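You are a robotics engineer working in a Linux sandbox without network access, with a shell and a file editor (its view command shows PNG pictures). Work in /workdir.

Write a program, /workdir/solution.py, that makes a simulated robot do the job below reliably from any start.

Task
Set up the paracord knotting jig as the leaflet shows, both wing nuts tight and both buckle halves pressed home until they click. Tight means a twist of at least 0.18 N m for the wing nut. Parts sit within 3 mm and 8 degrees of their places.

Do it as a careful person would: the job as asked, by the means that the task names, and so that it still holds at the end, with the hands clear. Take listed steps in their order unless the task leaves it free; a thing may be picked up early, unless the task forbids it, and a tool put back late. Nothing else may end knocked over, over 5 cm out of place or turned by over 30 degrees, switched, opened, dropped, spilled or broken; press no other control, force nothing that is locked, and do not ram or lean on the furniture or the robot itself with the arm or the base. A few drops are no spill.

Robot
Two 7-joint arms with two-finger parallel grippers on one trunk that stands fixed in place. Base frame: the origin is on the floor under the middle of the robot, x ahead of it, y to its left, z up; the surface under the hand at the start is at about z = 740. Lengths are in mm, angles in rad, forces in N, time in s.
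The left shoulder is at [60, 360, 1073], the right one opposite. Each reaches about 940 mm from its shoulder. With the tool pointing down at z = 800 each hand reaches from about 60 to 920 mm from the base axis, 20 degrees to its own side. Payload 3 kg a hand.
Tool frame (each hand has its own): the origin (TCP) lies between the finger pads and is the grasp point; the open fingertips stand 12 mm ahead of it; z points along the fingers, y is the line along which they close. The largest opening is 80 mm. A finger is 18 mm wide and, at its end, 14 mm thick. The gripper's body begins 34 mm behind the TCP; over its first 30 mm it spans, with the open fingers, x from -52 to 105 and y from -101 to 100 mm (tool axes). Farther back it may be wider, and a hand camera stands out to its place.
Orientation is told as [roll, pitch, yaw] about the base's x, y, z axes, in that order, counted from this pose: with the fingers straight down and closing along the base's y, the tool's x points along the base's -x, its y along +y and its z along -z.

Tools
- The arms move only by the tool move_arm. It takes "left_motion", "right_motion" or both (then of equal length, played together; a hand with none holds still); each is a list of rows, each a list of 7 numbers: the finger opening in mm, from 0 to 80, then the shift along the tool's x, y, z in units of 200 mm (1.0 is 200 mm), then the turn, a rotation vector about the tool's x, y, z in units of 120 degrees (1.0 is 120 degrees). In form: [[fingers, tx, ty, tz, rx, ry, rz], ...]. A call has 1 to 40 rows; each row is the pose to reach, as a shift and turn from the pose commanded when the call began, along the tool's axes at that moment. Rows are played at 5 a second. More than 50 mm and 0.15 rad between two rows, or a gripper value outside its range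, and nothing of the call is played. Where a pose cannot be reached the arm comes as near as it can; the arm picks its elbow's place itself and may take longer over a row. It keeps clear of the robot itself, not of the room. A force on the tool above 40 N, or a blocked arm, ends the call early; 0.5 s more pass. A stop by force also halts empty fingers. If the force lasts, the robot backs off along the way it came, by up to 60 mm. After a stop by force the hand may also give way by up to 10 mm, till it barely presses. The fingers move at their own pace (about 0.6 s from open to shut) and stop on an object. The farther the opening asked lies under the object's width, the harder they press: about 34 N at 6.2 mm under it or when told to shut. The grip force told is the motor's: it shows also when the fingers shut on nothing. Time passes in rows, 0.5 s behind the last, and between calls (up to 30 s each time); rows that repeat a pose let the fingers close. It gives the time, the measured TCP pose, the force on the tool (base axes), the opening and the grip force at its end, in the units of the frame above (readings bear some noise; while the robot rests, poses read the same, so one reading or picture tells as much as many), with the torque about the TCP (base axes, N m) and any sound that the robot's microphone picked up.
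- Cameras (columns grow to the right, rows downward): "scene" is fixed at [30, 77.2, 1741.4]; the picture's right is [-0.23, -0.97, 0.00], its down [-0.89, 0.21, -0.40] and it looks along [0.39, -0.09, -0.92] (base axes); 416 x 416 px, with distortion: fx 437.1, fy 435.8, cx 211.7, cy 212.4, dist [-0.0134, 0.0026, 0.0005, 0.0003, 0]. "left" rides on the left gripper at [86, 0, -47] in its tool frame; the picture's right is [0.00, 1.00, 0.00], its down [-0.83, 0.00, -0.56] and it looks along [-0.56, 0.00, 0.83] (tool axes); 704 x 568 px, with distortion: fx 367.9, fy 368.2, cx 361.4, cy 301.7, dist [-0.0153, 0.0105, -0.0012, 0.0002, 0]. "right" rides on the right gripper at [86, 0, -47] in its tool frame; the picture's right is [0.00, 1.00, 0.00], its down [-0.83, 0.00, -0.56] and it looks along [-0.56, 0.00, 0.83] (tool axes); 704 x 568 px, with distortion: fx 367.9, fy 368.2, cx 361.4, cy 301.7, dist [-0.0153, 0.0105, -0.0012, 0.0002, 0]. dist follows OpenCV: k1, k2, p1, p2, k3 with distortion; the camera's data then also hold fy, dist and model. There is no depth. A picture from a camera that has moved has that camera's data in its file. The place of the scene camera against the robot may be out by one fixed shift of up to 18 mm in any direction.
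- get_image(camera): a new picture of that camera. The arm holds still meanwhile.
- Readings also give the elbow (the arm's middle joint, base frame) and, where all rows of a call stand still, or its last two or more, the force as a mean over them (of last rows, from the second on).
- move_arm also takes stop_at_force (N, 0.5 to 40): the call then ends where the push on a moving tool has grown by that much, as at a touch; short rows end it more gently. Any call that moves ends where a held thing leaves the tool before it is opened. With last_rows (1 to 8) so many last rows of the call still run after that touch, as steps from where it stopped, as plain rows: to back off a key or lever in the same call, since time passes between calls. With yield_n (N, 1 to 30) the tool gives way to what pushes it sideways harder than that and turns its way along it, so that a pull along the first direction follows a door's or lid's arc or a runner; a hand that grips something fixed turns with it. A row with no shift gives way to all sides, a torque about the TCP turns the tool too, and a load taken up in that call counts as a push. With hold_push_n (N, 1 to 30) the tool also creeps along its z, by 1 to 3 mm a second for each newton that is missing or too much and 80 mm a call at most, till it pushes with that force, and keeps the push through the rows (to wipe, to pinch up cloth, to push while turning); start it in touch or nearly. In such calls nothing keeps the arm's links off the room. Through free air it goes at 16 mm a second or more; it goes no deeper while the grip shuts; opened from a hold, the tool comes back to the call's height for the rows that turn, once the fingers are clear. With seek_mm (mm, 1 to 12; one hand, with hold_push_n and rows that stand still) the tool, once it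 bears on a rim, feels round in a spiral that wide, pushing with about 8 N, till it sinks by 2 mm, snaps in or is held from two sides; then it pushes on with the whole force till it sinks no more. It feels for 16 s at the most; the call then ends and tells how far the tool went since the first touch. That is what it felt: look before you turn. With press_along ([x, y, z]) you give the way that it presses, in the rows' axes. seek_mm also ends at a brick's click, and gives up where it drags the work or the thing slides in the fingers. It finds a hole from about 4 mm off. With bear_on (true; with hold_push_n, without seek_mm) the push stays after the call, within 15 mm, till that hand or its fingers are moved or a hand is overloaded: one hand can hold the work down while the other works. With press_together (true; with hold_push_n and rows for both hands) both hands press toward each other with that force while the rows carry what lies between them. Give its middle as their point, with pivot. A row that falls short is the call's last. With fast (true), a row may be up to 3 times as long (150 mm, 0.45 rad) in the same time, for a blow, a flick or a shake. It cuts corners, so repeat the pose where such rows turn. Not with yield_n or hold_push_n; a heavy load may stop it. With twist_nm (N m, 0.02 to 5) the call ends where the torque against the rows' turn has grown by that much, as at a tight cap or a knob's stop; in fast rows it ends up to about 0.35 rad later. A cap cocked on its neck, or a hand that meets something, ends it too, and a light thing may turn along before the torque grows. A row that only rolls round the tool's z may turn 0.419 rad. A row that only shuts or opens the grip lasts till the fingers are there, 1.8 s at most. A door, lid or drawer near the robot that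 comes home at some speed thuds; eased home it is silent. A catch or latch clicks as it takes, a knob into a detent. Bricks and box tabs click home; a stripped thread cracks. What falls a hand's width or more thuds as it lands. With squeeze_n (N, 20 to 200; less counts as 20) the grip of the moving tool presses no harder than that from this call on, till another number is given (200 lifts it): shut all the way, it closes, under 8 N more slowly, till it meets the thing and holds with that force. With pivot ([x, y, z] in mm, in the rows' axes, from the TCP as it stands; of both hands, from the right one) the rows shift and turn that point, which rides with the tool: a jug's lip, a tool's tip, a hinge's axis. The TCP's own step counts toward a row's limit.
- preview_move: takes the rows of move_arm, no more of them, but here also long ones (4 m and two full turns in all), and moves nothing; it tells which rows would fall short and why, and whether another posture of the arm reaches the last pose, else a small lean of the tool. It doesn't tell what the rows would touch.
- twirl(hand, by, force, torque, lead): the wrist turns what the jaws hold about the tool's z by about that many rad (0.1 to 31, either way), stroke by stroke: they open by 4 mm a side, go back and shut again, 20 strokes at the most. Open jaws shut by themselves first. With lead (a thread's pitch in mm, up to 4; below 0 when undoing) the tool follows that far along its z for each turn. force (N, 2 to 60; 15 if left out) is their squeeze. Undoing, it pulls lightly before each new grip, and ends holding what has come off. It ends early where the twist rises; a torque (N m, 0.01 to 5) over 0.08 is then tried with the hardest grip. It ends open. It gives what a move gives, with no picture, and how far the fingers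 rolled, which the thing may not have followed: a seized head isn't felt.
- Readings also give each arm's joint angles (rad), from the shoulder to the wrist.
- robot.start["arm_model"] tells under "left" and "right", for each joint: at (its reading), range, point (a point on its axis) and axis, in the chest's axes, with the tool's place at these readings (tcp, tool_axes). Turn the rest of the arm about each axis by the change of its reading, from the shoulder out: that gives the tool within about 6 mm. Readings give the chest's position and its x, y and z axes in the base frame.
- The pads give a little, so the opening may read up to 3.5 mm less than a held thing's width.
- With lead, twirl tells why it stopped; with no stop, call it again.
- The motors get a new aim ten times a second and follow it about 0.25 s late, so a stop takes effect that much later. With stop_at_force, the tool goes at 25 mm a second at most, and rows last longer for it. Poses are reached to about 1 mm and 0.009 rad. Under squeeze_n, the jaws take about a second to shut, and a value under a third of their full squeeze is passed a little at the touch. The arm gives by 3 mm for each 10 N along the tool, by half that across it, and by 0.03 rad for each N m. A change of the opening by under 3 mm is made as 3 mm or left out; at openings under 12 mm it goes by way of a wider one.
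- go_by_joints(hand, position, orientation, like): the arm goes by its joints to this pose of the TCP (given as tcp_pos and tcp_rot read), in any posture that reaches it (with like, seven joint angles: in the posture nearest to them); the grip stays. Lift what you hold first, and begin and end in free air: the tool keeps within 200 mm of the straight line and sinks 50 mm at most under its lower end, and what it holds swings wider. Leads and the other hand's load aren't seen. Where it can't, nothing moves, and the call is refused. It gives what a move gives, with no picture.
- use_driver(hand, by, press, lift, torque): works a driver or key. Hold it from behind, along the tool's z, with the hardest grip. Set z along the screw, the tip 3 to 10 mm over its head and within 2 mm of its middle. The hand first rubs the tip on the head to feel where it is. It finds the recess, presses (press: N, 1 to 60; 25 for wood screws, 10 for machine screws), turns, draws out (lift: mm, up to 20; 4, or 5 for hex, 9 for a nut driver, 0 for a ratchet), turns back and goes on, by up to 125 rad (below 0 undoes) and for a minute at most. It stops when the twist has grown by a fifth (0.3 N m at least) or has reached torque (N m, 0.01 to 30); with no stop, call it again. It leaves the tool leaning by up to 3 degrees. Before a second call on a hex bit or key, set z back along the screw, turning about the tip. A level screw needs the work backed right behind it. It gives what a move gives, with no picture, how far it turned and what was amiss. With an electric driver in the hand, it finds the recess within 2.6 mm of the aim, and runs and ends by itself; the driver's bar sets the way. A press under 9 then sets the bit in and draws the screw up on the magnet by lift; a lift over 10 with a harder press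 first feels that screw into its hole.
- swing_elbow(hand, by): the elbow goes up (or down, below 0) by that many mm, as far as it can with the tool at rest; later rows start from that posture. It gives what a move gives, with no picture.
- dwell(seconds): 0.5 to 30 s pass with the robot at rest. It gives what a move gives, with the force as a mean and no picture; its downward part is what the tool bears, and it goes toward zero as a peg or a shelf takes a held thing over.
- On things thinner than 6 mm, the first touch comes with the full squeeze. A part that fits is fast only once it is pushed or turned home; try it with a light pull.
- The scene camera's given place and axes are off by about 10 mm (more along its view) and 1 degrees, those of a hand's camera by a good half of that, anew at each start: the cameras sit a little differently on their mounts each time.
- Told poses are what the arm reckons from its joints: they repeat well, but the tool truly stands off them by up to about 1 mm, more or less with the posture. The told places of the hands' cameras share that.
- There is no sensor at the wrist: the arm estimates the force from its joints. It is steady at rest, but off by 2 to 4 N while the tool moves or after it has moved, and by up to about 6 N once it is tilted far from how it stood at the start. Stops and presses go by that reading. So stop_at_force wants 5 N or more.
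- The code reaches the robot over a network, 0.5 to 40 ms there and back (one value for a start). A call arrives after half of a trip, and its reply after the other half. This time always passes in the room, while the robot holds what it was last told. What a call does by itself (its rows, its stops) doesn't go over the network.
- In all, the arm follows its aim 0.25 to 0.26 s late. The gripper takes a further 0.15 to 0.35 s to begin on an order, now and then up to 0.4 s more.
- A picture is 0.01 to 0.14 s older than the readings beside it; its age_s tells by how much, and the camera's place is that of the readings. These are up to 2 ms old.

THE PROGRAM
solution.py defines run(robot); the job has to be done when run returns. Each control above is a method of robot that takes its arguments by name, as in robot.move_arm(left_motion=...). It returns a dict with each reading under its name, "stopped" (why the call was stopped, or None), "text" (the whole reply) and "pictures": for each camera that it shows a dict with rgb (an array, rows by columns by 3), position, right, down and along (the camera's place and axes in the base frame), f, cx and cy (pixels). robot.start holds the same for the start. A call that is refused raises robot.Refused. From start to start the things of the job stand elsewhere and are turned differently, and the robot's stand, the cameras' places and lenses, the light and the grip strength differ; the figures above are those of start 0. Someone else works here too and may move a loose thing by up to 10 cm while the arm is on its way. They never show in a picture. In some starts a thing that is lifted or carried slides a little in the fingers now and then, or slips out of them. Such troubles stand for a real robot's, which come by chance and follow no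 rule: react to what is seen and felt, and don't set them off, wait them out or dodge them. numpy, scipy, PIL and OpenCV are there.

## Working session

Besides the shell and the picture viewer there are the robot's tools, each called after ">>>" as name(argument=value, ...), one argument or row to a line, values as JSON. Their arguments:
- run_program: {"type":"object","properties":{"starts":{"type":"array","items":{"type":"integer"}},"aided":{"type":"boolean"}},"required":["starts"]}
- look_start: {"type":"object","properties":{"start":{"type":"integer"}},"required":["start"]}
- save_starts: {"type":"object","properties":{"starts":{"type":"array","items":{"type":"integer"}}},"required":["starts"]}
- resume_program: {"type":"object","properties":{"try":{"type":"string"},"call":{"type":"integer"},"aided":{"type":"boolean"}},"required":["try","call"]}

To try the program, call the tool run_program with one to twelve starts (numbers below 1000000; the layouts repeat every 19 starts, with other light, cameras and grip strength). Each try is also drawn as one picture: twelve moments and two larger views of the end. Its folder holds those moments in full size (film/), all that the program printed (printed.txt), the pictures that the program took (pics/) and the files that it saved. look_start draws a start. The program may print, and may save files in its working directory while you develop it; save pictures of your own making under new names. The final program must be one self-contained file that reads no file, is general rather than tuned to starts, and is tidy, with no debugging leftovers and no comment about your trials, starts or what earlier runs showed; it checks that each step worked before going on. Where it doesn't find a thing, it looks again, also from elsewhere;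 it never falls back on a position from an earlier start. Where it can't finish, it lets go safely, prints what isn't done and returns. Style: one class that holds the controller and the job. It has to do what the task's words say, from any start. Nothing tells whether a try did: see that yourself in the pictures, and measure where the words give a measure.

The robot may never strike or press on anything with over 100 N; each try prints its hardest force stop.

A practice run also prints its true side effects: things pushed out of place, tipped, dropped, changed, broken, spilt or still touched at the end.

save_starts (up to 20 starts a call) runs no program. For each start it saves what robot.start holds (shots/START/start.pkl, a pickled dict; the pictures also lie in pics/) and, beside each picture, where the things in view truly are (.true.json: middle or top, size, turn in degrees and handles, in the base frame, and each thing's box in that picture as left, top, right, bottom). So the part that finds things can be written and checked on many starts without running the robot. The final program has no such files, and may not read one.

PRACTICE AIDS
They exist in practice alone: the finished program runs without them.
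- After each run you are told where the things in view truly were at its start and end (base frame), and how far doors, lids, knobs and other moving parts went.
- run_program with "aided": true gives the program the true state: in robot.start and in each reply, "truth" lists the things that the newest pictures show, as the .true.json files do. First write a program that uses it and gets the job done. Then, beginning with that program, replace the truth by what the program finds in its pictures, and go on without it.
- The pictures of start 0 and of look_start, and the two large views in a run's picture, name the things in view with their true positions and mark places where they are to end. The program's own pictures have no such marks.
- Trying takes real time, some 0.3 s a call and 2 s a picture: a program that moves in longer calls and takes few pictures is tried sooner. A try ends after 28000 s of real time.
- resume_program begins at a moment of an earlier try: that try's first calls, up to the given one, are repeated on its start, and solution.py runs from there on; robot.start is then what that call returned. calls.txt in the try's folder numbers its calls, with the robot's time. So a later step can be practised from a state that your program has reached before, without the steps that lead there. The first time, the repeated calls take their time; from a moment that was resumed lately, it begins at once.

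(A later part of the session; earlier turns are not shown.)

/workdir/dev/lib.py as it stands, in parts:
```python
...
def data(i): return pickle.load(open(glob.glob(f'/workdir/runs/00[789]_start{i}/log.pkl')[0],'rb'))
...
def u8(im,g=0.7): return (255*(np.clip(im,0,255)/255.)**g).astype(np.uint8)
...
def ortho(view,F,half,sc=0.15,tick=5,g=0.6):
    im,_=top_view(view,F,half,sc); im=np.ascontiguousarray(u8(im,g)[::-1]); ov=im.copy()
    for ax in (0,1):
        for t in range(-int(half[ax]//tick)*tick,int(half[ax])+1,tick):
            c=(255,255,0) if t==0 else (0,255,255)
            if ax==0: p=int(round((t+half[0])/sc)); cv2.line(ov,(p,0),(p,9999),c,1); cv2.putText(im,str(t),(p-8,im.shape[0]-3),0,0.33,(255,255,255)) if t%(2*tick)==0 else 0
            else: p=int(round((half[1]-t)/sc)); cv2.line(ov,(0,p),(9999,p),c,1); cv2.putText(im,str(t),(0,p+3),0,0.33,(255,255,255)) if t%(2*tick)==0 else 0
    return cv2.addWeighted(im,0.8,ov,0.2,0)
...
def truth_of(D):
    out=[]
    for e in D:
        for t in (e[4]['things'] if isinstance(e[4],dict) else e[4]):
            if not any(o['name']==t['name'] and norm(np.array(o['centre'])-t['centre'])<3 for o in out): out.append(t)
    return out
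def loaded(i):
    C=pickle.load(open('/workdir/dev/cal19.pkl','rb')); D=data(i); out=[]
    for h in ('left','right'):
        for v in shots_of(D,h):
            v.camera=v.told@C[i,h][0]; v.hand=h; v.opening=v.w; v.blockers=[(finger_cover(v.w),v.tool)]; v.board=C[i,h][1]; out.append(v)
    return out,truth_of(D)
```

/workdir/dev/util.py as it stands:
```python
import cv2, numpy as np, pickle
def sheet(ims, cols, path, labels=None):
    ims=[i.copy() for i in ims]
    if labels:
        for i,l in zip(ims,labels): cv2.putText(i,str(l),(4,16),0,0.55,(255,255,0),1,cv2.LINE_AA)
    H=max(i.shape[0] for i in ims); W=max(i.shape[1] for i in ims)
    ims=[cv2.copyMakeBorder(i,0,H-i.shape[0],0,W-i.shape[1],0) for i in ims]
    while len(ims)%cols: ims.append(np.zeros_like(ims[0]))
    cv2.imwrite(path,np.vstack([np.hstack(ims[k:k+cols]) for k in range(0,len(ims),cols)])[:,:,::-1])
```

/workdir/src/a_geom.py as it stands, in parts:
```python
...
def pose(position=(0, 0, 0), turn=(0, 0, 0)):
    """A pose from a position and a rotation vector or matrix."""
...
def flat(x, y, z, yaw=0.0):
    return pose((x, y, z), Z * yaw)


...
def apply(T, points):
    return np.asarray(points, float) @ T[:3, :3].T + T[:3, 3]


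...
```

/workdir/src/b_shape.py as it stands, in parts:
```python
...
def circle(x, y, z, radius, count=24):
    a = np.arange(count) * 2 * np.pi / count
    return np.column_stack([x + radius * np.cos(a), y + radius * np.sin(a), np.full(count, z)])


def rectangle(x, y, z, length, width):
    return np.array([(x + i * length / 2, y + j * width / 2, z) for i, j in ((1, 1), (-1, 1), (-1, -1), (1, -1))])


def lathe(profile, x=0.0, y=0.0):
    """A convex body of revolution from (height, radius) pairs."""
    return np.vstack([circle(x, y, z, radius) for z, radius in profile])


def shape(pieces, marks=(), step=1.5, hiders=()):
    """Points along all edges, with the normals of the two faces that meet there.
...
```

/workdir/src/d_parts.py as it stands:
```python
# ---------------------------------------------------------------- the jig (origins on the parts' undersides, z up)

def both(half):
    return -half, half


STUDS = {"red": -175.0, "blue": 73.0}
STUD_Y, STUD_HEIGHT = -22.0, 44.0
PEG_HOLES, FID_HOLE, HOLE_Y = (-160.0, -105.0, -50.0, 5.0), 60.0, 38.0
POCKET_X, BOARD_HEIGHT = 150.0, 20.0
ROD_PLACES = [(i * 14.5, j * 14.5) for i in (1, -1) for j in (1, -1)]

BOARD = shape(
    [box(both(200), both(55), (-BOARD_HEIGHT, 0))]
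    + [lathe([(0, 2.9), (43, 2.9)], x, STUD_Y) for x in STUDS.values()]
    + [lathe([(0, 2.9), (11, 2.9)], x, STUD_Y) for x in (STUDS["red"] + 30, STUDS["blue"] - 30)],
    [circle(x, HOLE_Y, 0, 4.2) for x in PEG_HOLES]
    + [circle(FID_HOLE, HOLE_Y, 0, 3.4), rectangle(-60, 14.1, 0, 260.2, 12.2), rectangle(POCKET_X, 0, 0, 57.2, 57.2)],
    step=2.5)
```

View /workdir/dev/v/a.png

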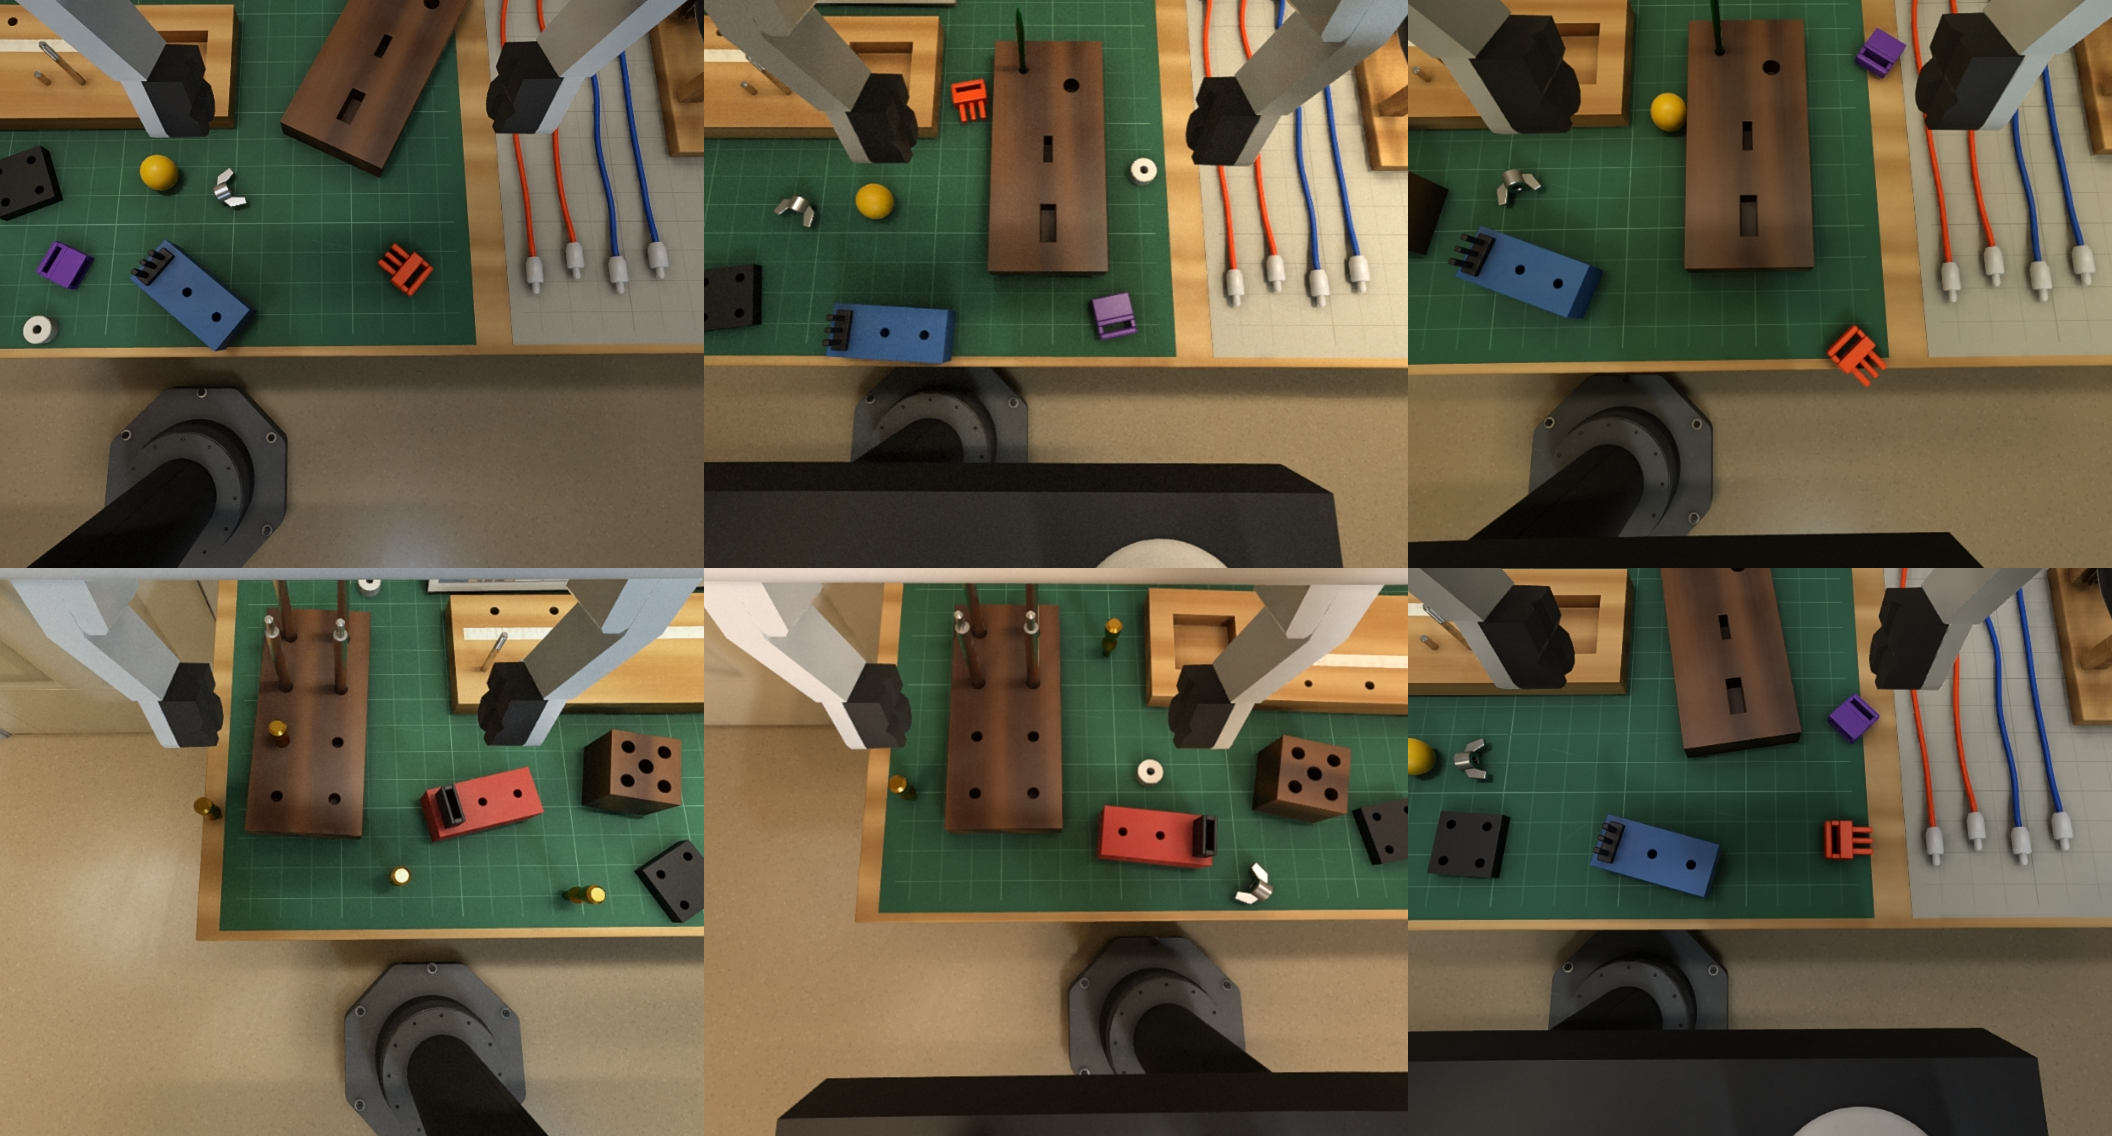

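```bash
cd /workdir && python -c "
exec(open('dev/lib.py').read())
ims=[]
for i in (3,6,14):
    vs,tr=loaded(i); ims+=[u8(v.image,.8)[::-1,::-1] for v in vs if v.tag=='over']
sheet(ims,2,'dev/v/a.png')
print([ (i,t['centre'][:2],t['yaw']) for i in range(19) for t in truth_of(data(i)) if 'board' in t['name']])
vs,tr=loaded(0); s=[v for v in vs if v.tag=='survey']
sheet([ortho(s[k],flat(*c,760,0),(125,70),0.3,10) for k,c in ((1,(490,280)),(2,(490,280)),(4,(570,-370)),(5,(570,-370)))],2,'dev/v/b.png')
"
```

```text
[(0, [560.0, -25.0], -90.0), (1, [522.0, 135.0], -91.0), (2, [560.0, -25.0], -90.0), (3, [610.0, -75.0], -90.0), (4, [560.0, -25.0], -90.0), (5, [510.0, 25.0], -90.0), (6, [710.0, 25.0], -90.0), (7, [510.0, 25.0], -90.0), (8, [510.0, 125.0], -90.0), (9, [510.0, 25.0], -90.0), (10, [610.0, 25.0], -90.0), (11, [560.0, -25.0], -90.0), (12, [610.0, -75.0], -90.0), (13, [510.0, -25.0], -90.0), (14, [547.0, -5.0], 88.0), (15, [496.0, 89.0], 94.0), (16, [710.0, 25.0], -90.0), (17, [510.0, 25.0], -90.0), (18, [510.0, 25.0], -90.0)]
```

View /workdir/dev/v/a.png

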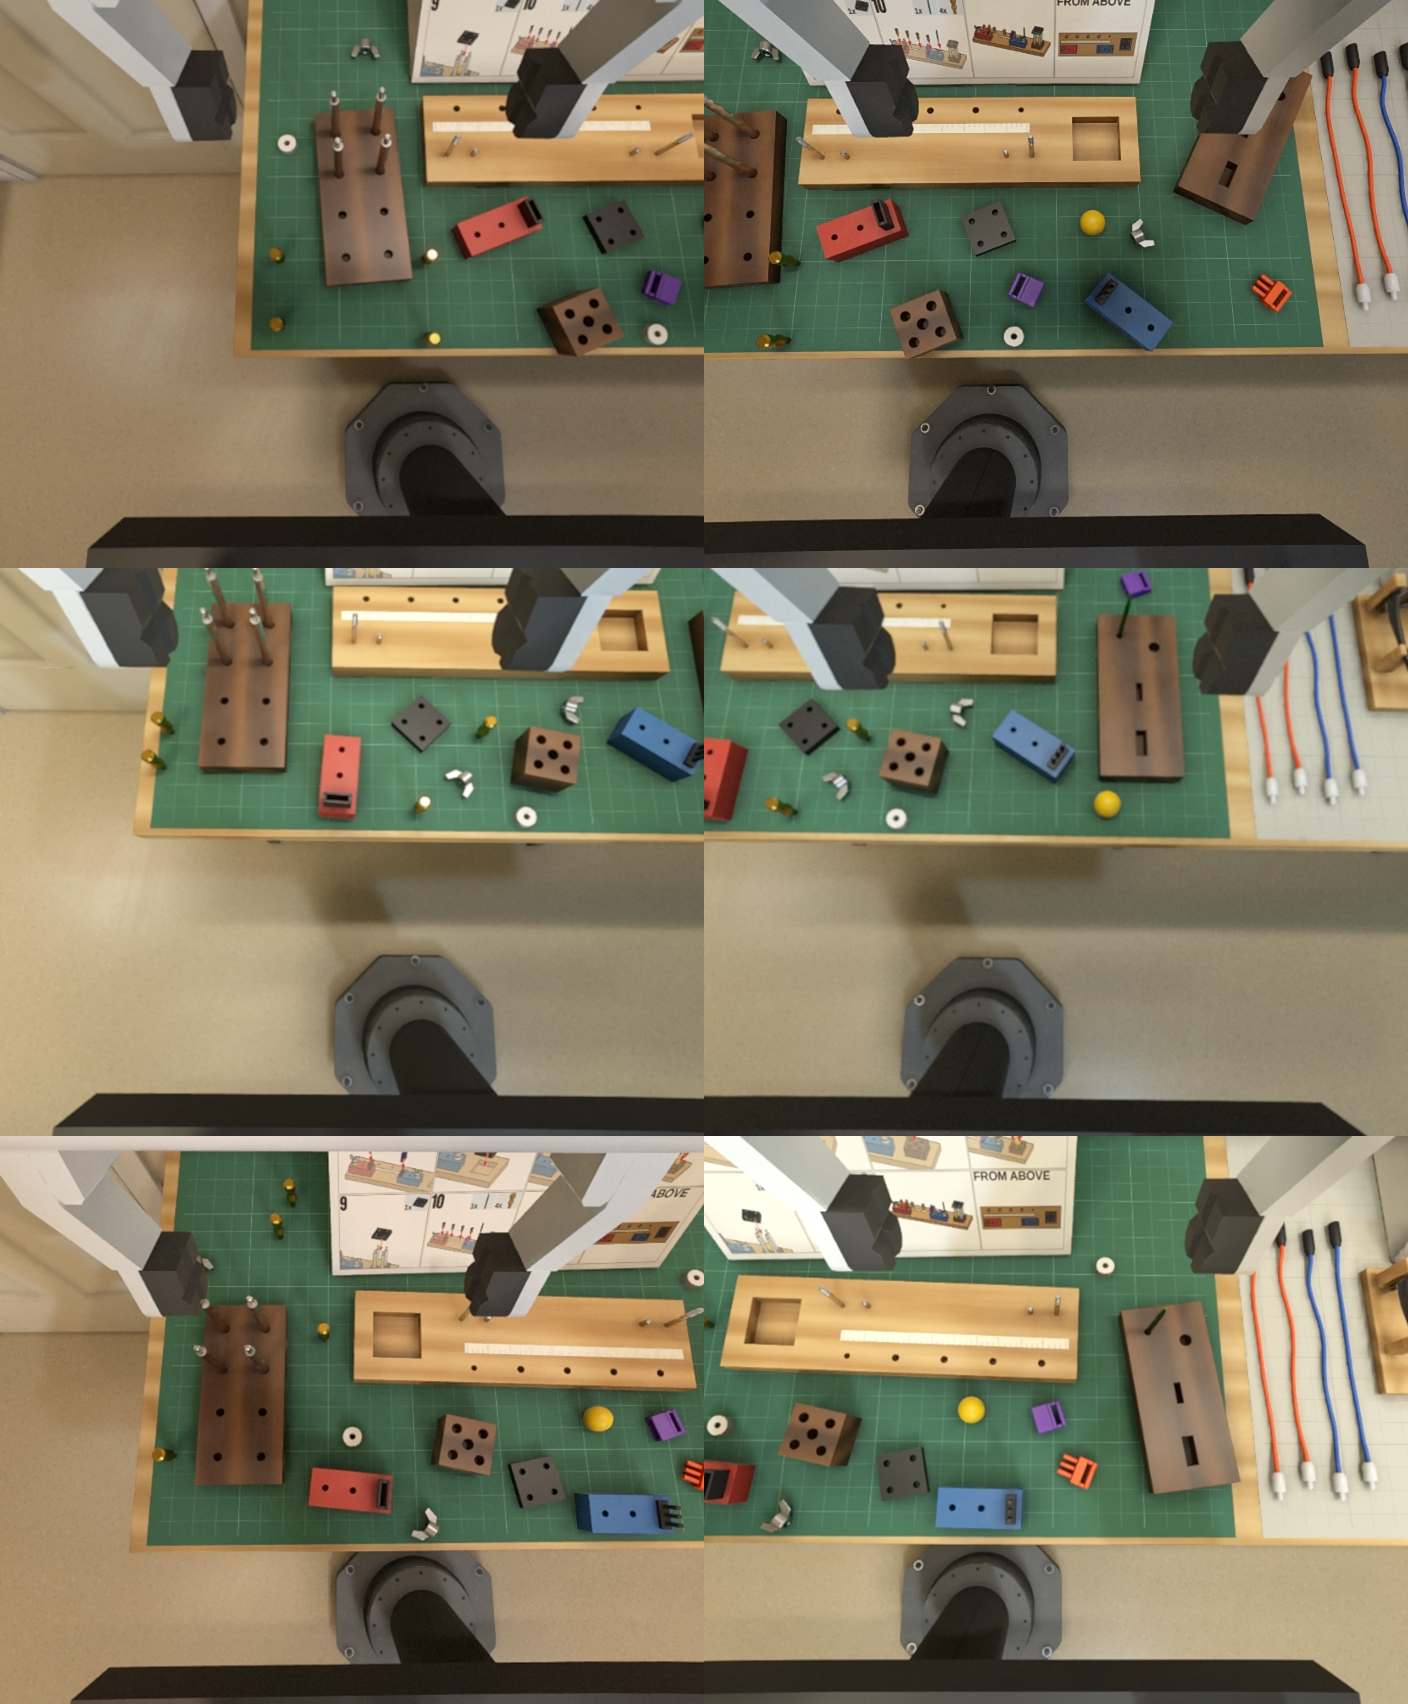

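View /workdir/dev/v/b.png

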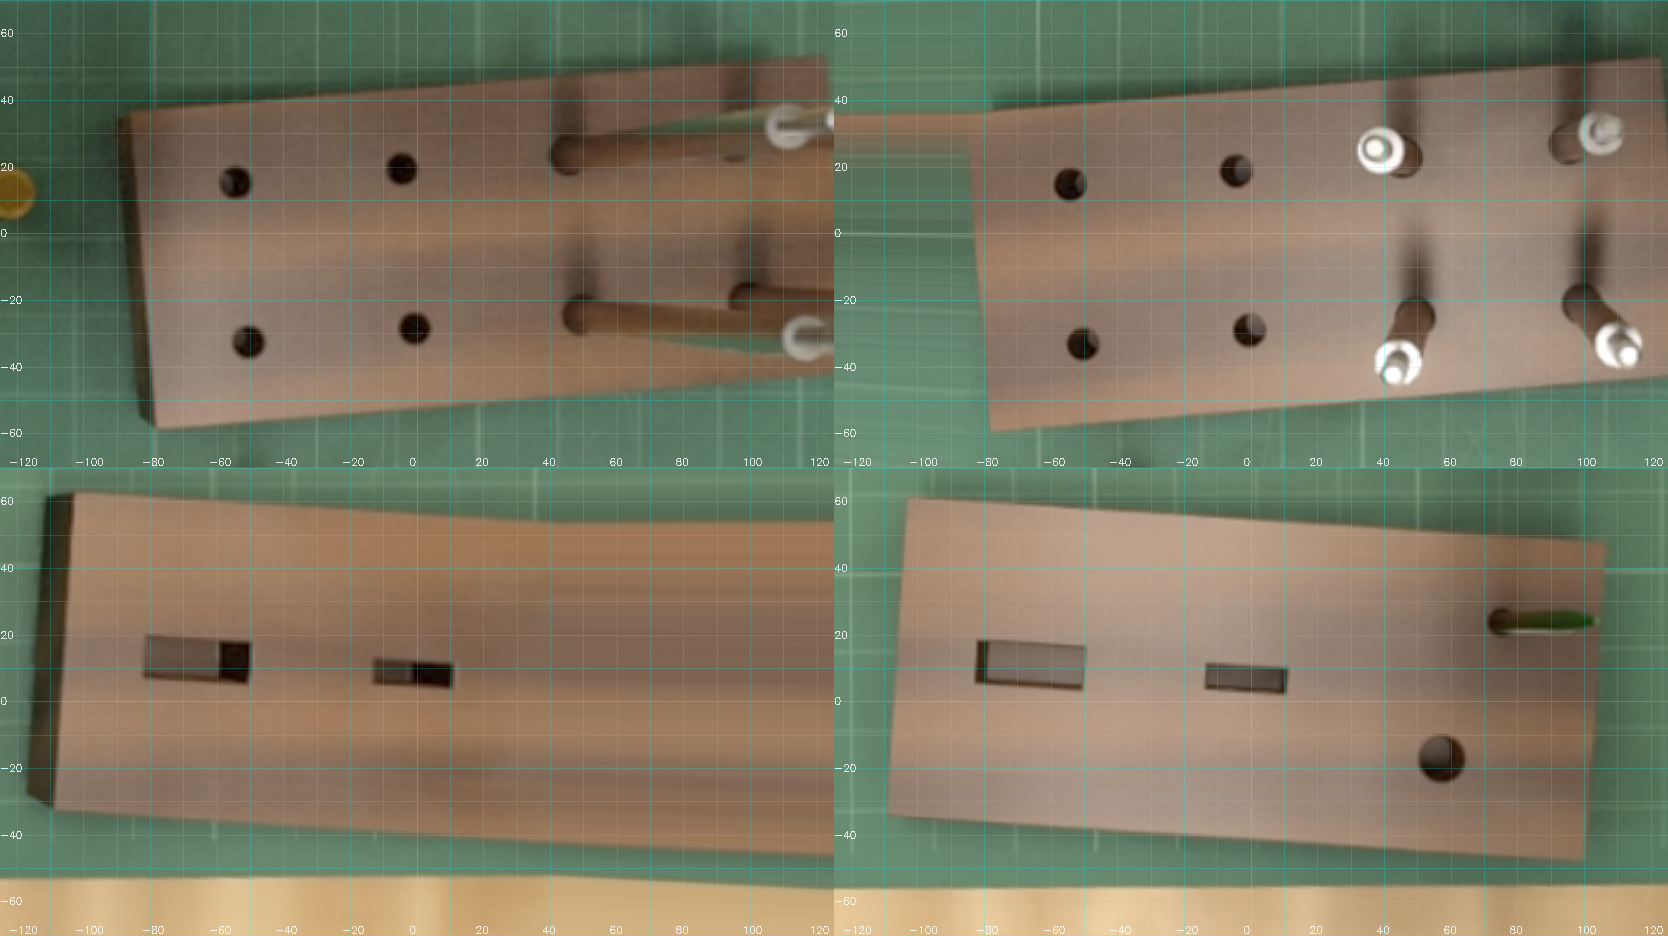

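```bash
cd /workdir && cat >> src/d_parts.py <<'E'

RACK_HEIGHT = 20.0
RACK_BODY = box(both(105), both(48), (-RACK_HEIGHT, 0))
RACKS = [shape([RACK_BODY], [circle(x, y, 0, 4.8) for x in (-75, -24) for y in both(24)], 2.5),
         shape([RACK_BODY], [rectangle(-66, 0, 0, 32, 13), rectangle(0, 0, 0, 24.5, 8), circle(60, -21, 0, 7)], 2.5)]
LEAFLET = shape([apply(pose(turn=Y * 0.56), box((0, 3), both(212), (0, 300)))], step=4)


def prongs(x, zs):
    return [box((x - 3, x + 3), (y - 2, y + 2), zs) for y in (-8.8, 0, 8.8)]


def strap_loop(z):
    sides = [box(both(4.3), (sign * 11.7, sign * 14.9), (z, z + 6)) for sign in (1, -1)]
    return sides + [box(both(3.7), both(14.9), (z + 6, z + 10.5))]


def square_plate(half, height, hole, *more):
    return shape([box(both(half), both(half), (0, height))], [circle(*p, height, hole) for p in ROD_PLACES] + [*more])


END_BLOCK, MATE_X = box(both(44), both(20), (0, 26)), 34.0
END_HOLES = [circle(x, 0, 26, 3.6) for x in (-28, 2)]
WING = [(6.5, 2.4), (14.9, 6.7), (17.8, 19.0), (12.5, 20.2), (6.5, 9.0)]
BODIES = {
    "red block": shape([END_BLOCK, box((28.7, 39.3), both(15), (26, 46))],
                       END_HOLES + [rectangle(MATE_X, 0, 46, 6.4, 23.5)]),
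    "blue block": shape([END_BLOCK, box((28.4, 39.6), both(15), (26, 29.5)), *prongs(MATE_X, (29.5, 47))], END_HOLES),
    "collar": shape([lathe([(0, 11), (9, 11)])], [circle(0, 0, 9, 3.5)], 1.0),
    "wing nut": shape([lathe([(0, 7), (11.5, 7)])]
                      + [np.array([(x, sign * r, z) for r, z in WING for x in both(1.3)]) for sign in (1, -1)], step=1.0),
    "orange buckle": shape([box(both(5.2), both(14.9), (17, 27)), *prongs(0, (0, 17)), *strap_loop(27)], step=1.0),
    "purple buckle": shape([box(both(5.2), both(14.9), (0, 22.3)), *strap_loop(22.3)], step=1.0),
    "rod block": square_plate(28, 36, 5.45, circle(0, 0, 36, 6.05)),
    "ball": shape([lathe([(14.4 * (1 - np.cos(a)), 14.4 * np.sin(a) + 0.01) for a in np.linspace(0, np.pi, 11)])]),
    "rod": shape([lathe([(0, 5), (85, 5)]), lathe([(85, 3), (93.5, 3), (95, 2)])]),
    "spacer": square_plate(25, 10, 3.75),
    "peg": shape([lathe([(0, 4), (14, 4)]), lathe([(14, 7), (19, 7), (22, 4.5)]), lathe([(22, 4.5), (27, 4.5)]),
                  lathe([(27, 4.5), (30, 7), (38, 7), (40, 5)])], step=1.0),
    "fid": shape([lathe([(0, 3), (65, 3), (79, 1)])]),
}


E
cat > src/f_colour.py <<'E'
# ---------------------------------------------------------------- colours, as logarithms against the green mat

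TONES = {  # ranges of brightness, red over green and blue over green
    "mat": [(-9, 9), (-0.25, 0.28), (-0.25, 0.2)],
    "red": [(-9, 9), (1.15, 9), (-9, 0.45)],
    "blue": [(-9, 9), (-9, 0.5), (0.45, 9)],
    "purple": [(-9, 9), (0.55, 9), (0.5, 9)],
    "yellow": [(-9, 9), (0.15, 1.2), (-9, -0.52)],
    "green": [(-9, 9), (-9, 0.15), (-9, -0.35)],
    "white": [(0.7, 9), (0.36, 0.76), (0.05, 0.42)],
    "steel": [(-0.3, 9), (0.36, 0.76), (0.05, 0.42)],
    "black": [(-9, 0.25), (0.33, 0.76), (0.08, 0.45)],
    "light wood": [(0.4, 9), (0.6, 1.05), (-0.5, -0.08)],
    "dark wood": [(-9, 0.62), (0.7, 1.2), (-0.45, 0.12)],
}


def mat_colour(image):
    """The mat's mean colour, or None where too little of it shows."""
    red, green, blue = np.moveaxis(image[::3, ::3], -1, 0)
    mat = (green > 1.3 * red) & (green > 1.1 * blue) & (green < 1.9 * blue) & (green > 25)
    return np.median(image[::3, ::3][mat], axis=0) if mat.mean() > 0.04 else None


def tone_mask(view, tone):
    if "log" not in view.fields:
        log = np.log((cv2.GaussianBlur(view.image, (0, 0), 0.8) + 2) / (view.mat + 2))
        view.fields["log"] = np.dstack([log.mean(2), log[..., 0] - log[..., 1], log[..., 2] - log[..., 1]])
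    if tone not in view.fields:
        low, high = np.array(TONES[tone]).T
        view.fields[tone] = ((view.fields["log"] > low) & (view.fields["log"] < high)).all(2).astype(np.float32)
    return view.fields[tone]


E
sed -i 's/v.board=C\[i,h\]\[1\]; out.append(v)/v.board=C[i,h][1]; v.mat=mat_colour(v.image); out.append(v)/' dev/lib.py
cat > dev/c6.py <<'E'
exec(open('dev/lib.py').read())
pal={'mat':(0,50,0),'red':(255,0,0),'blue':(0,80,255),'purple':(200,0,255),'yellow':(255,255,0),'green':(0,255,0),'steel':(0,220,220),'black':(90,90,110),'white':(255,255,255),'dark wood':(110,60,20),'light wood':(220,170,110)}
ims=[]
for i,k in ((3,4),(11,4),(12,1),(14,2),(6,5),(9,2)):
    vs,tr=loaded(i); v=[v for v in vs if v.tag=='survey'][k]; im=np.zeros((568,704,3),np.uint8)
    for t,c in pal.items(): im[tone_mask(v,t)>0]=c
    ims.append(im[::-1,::-1])
sheet(ims,3,'dev/v/a.png')
E
python dev/c6.py
```

```text
(no output)
```

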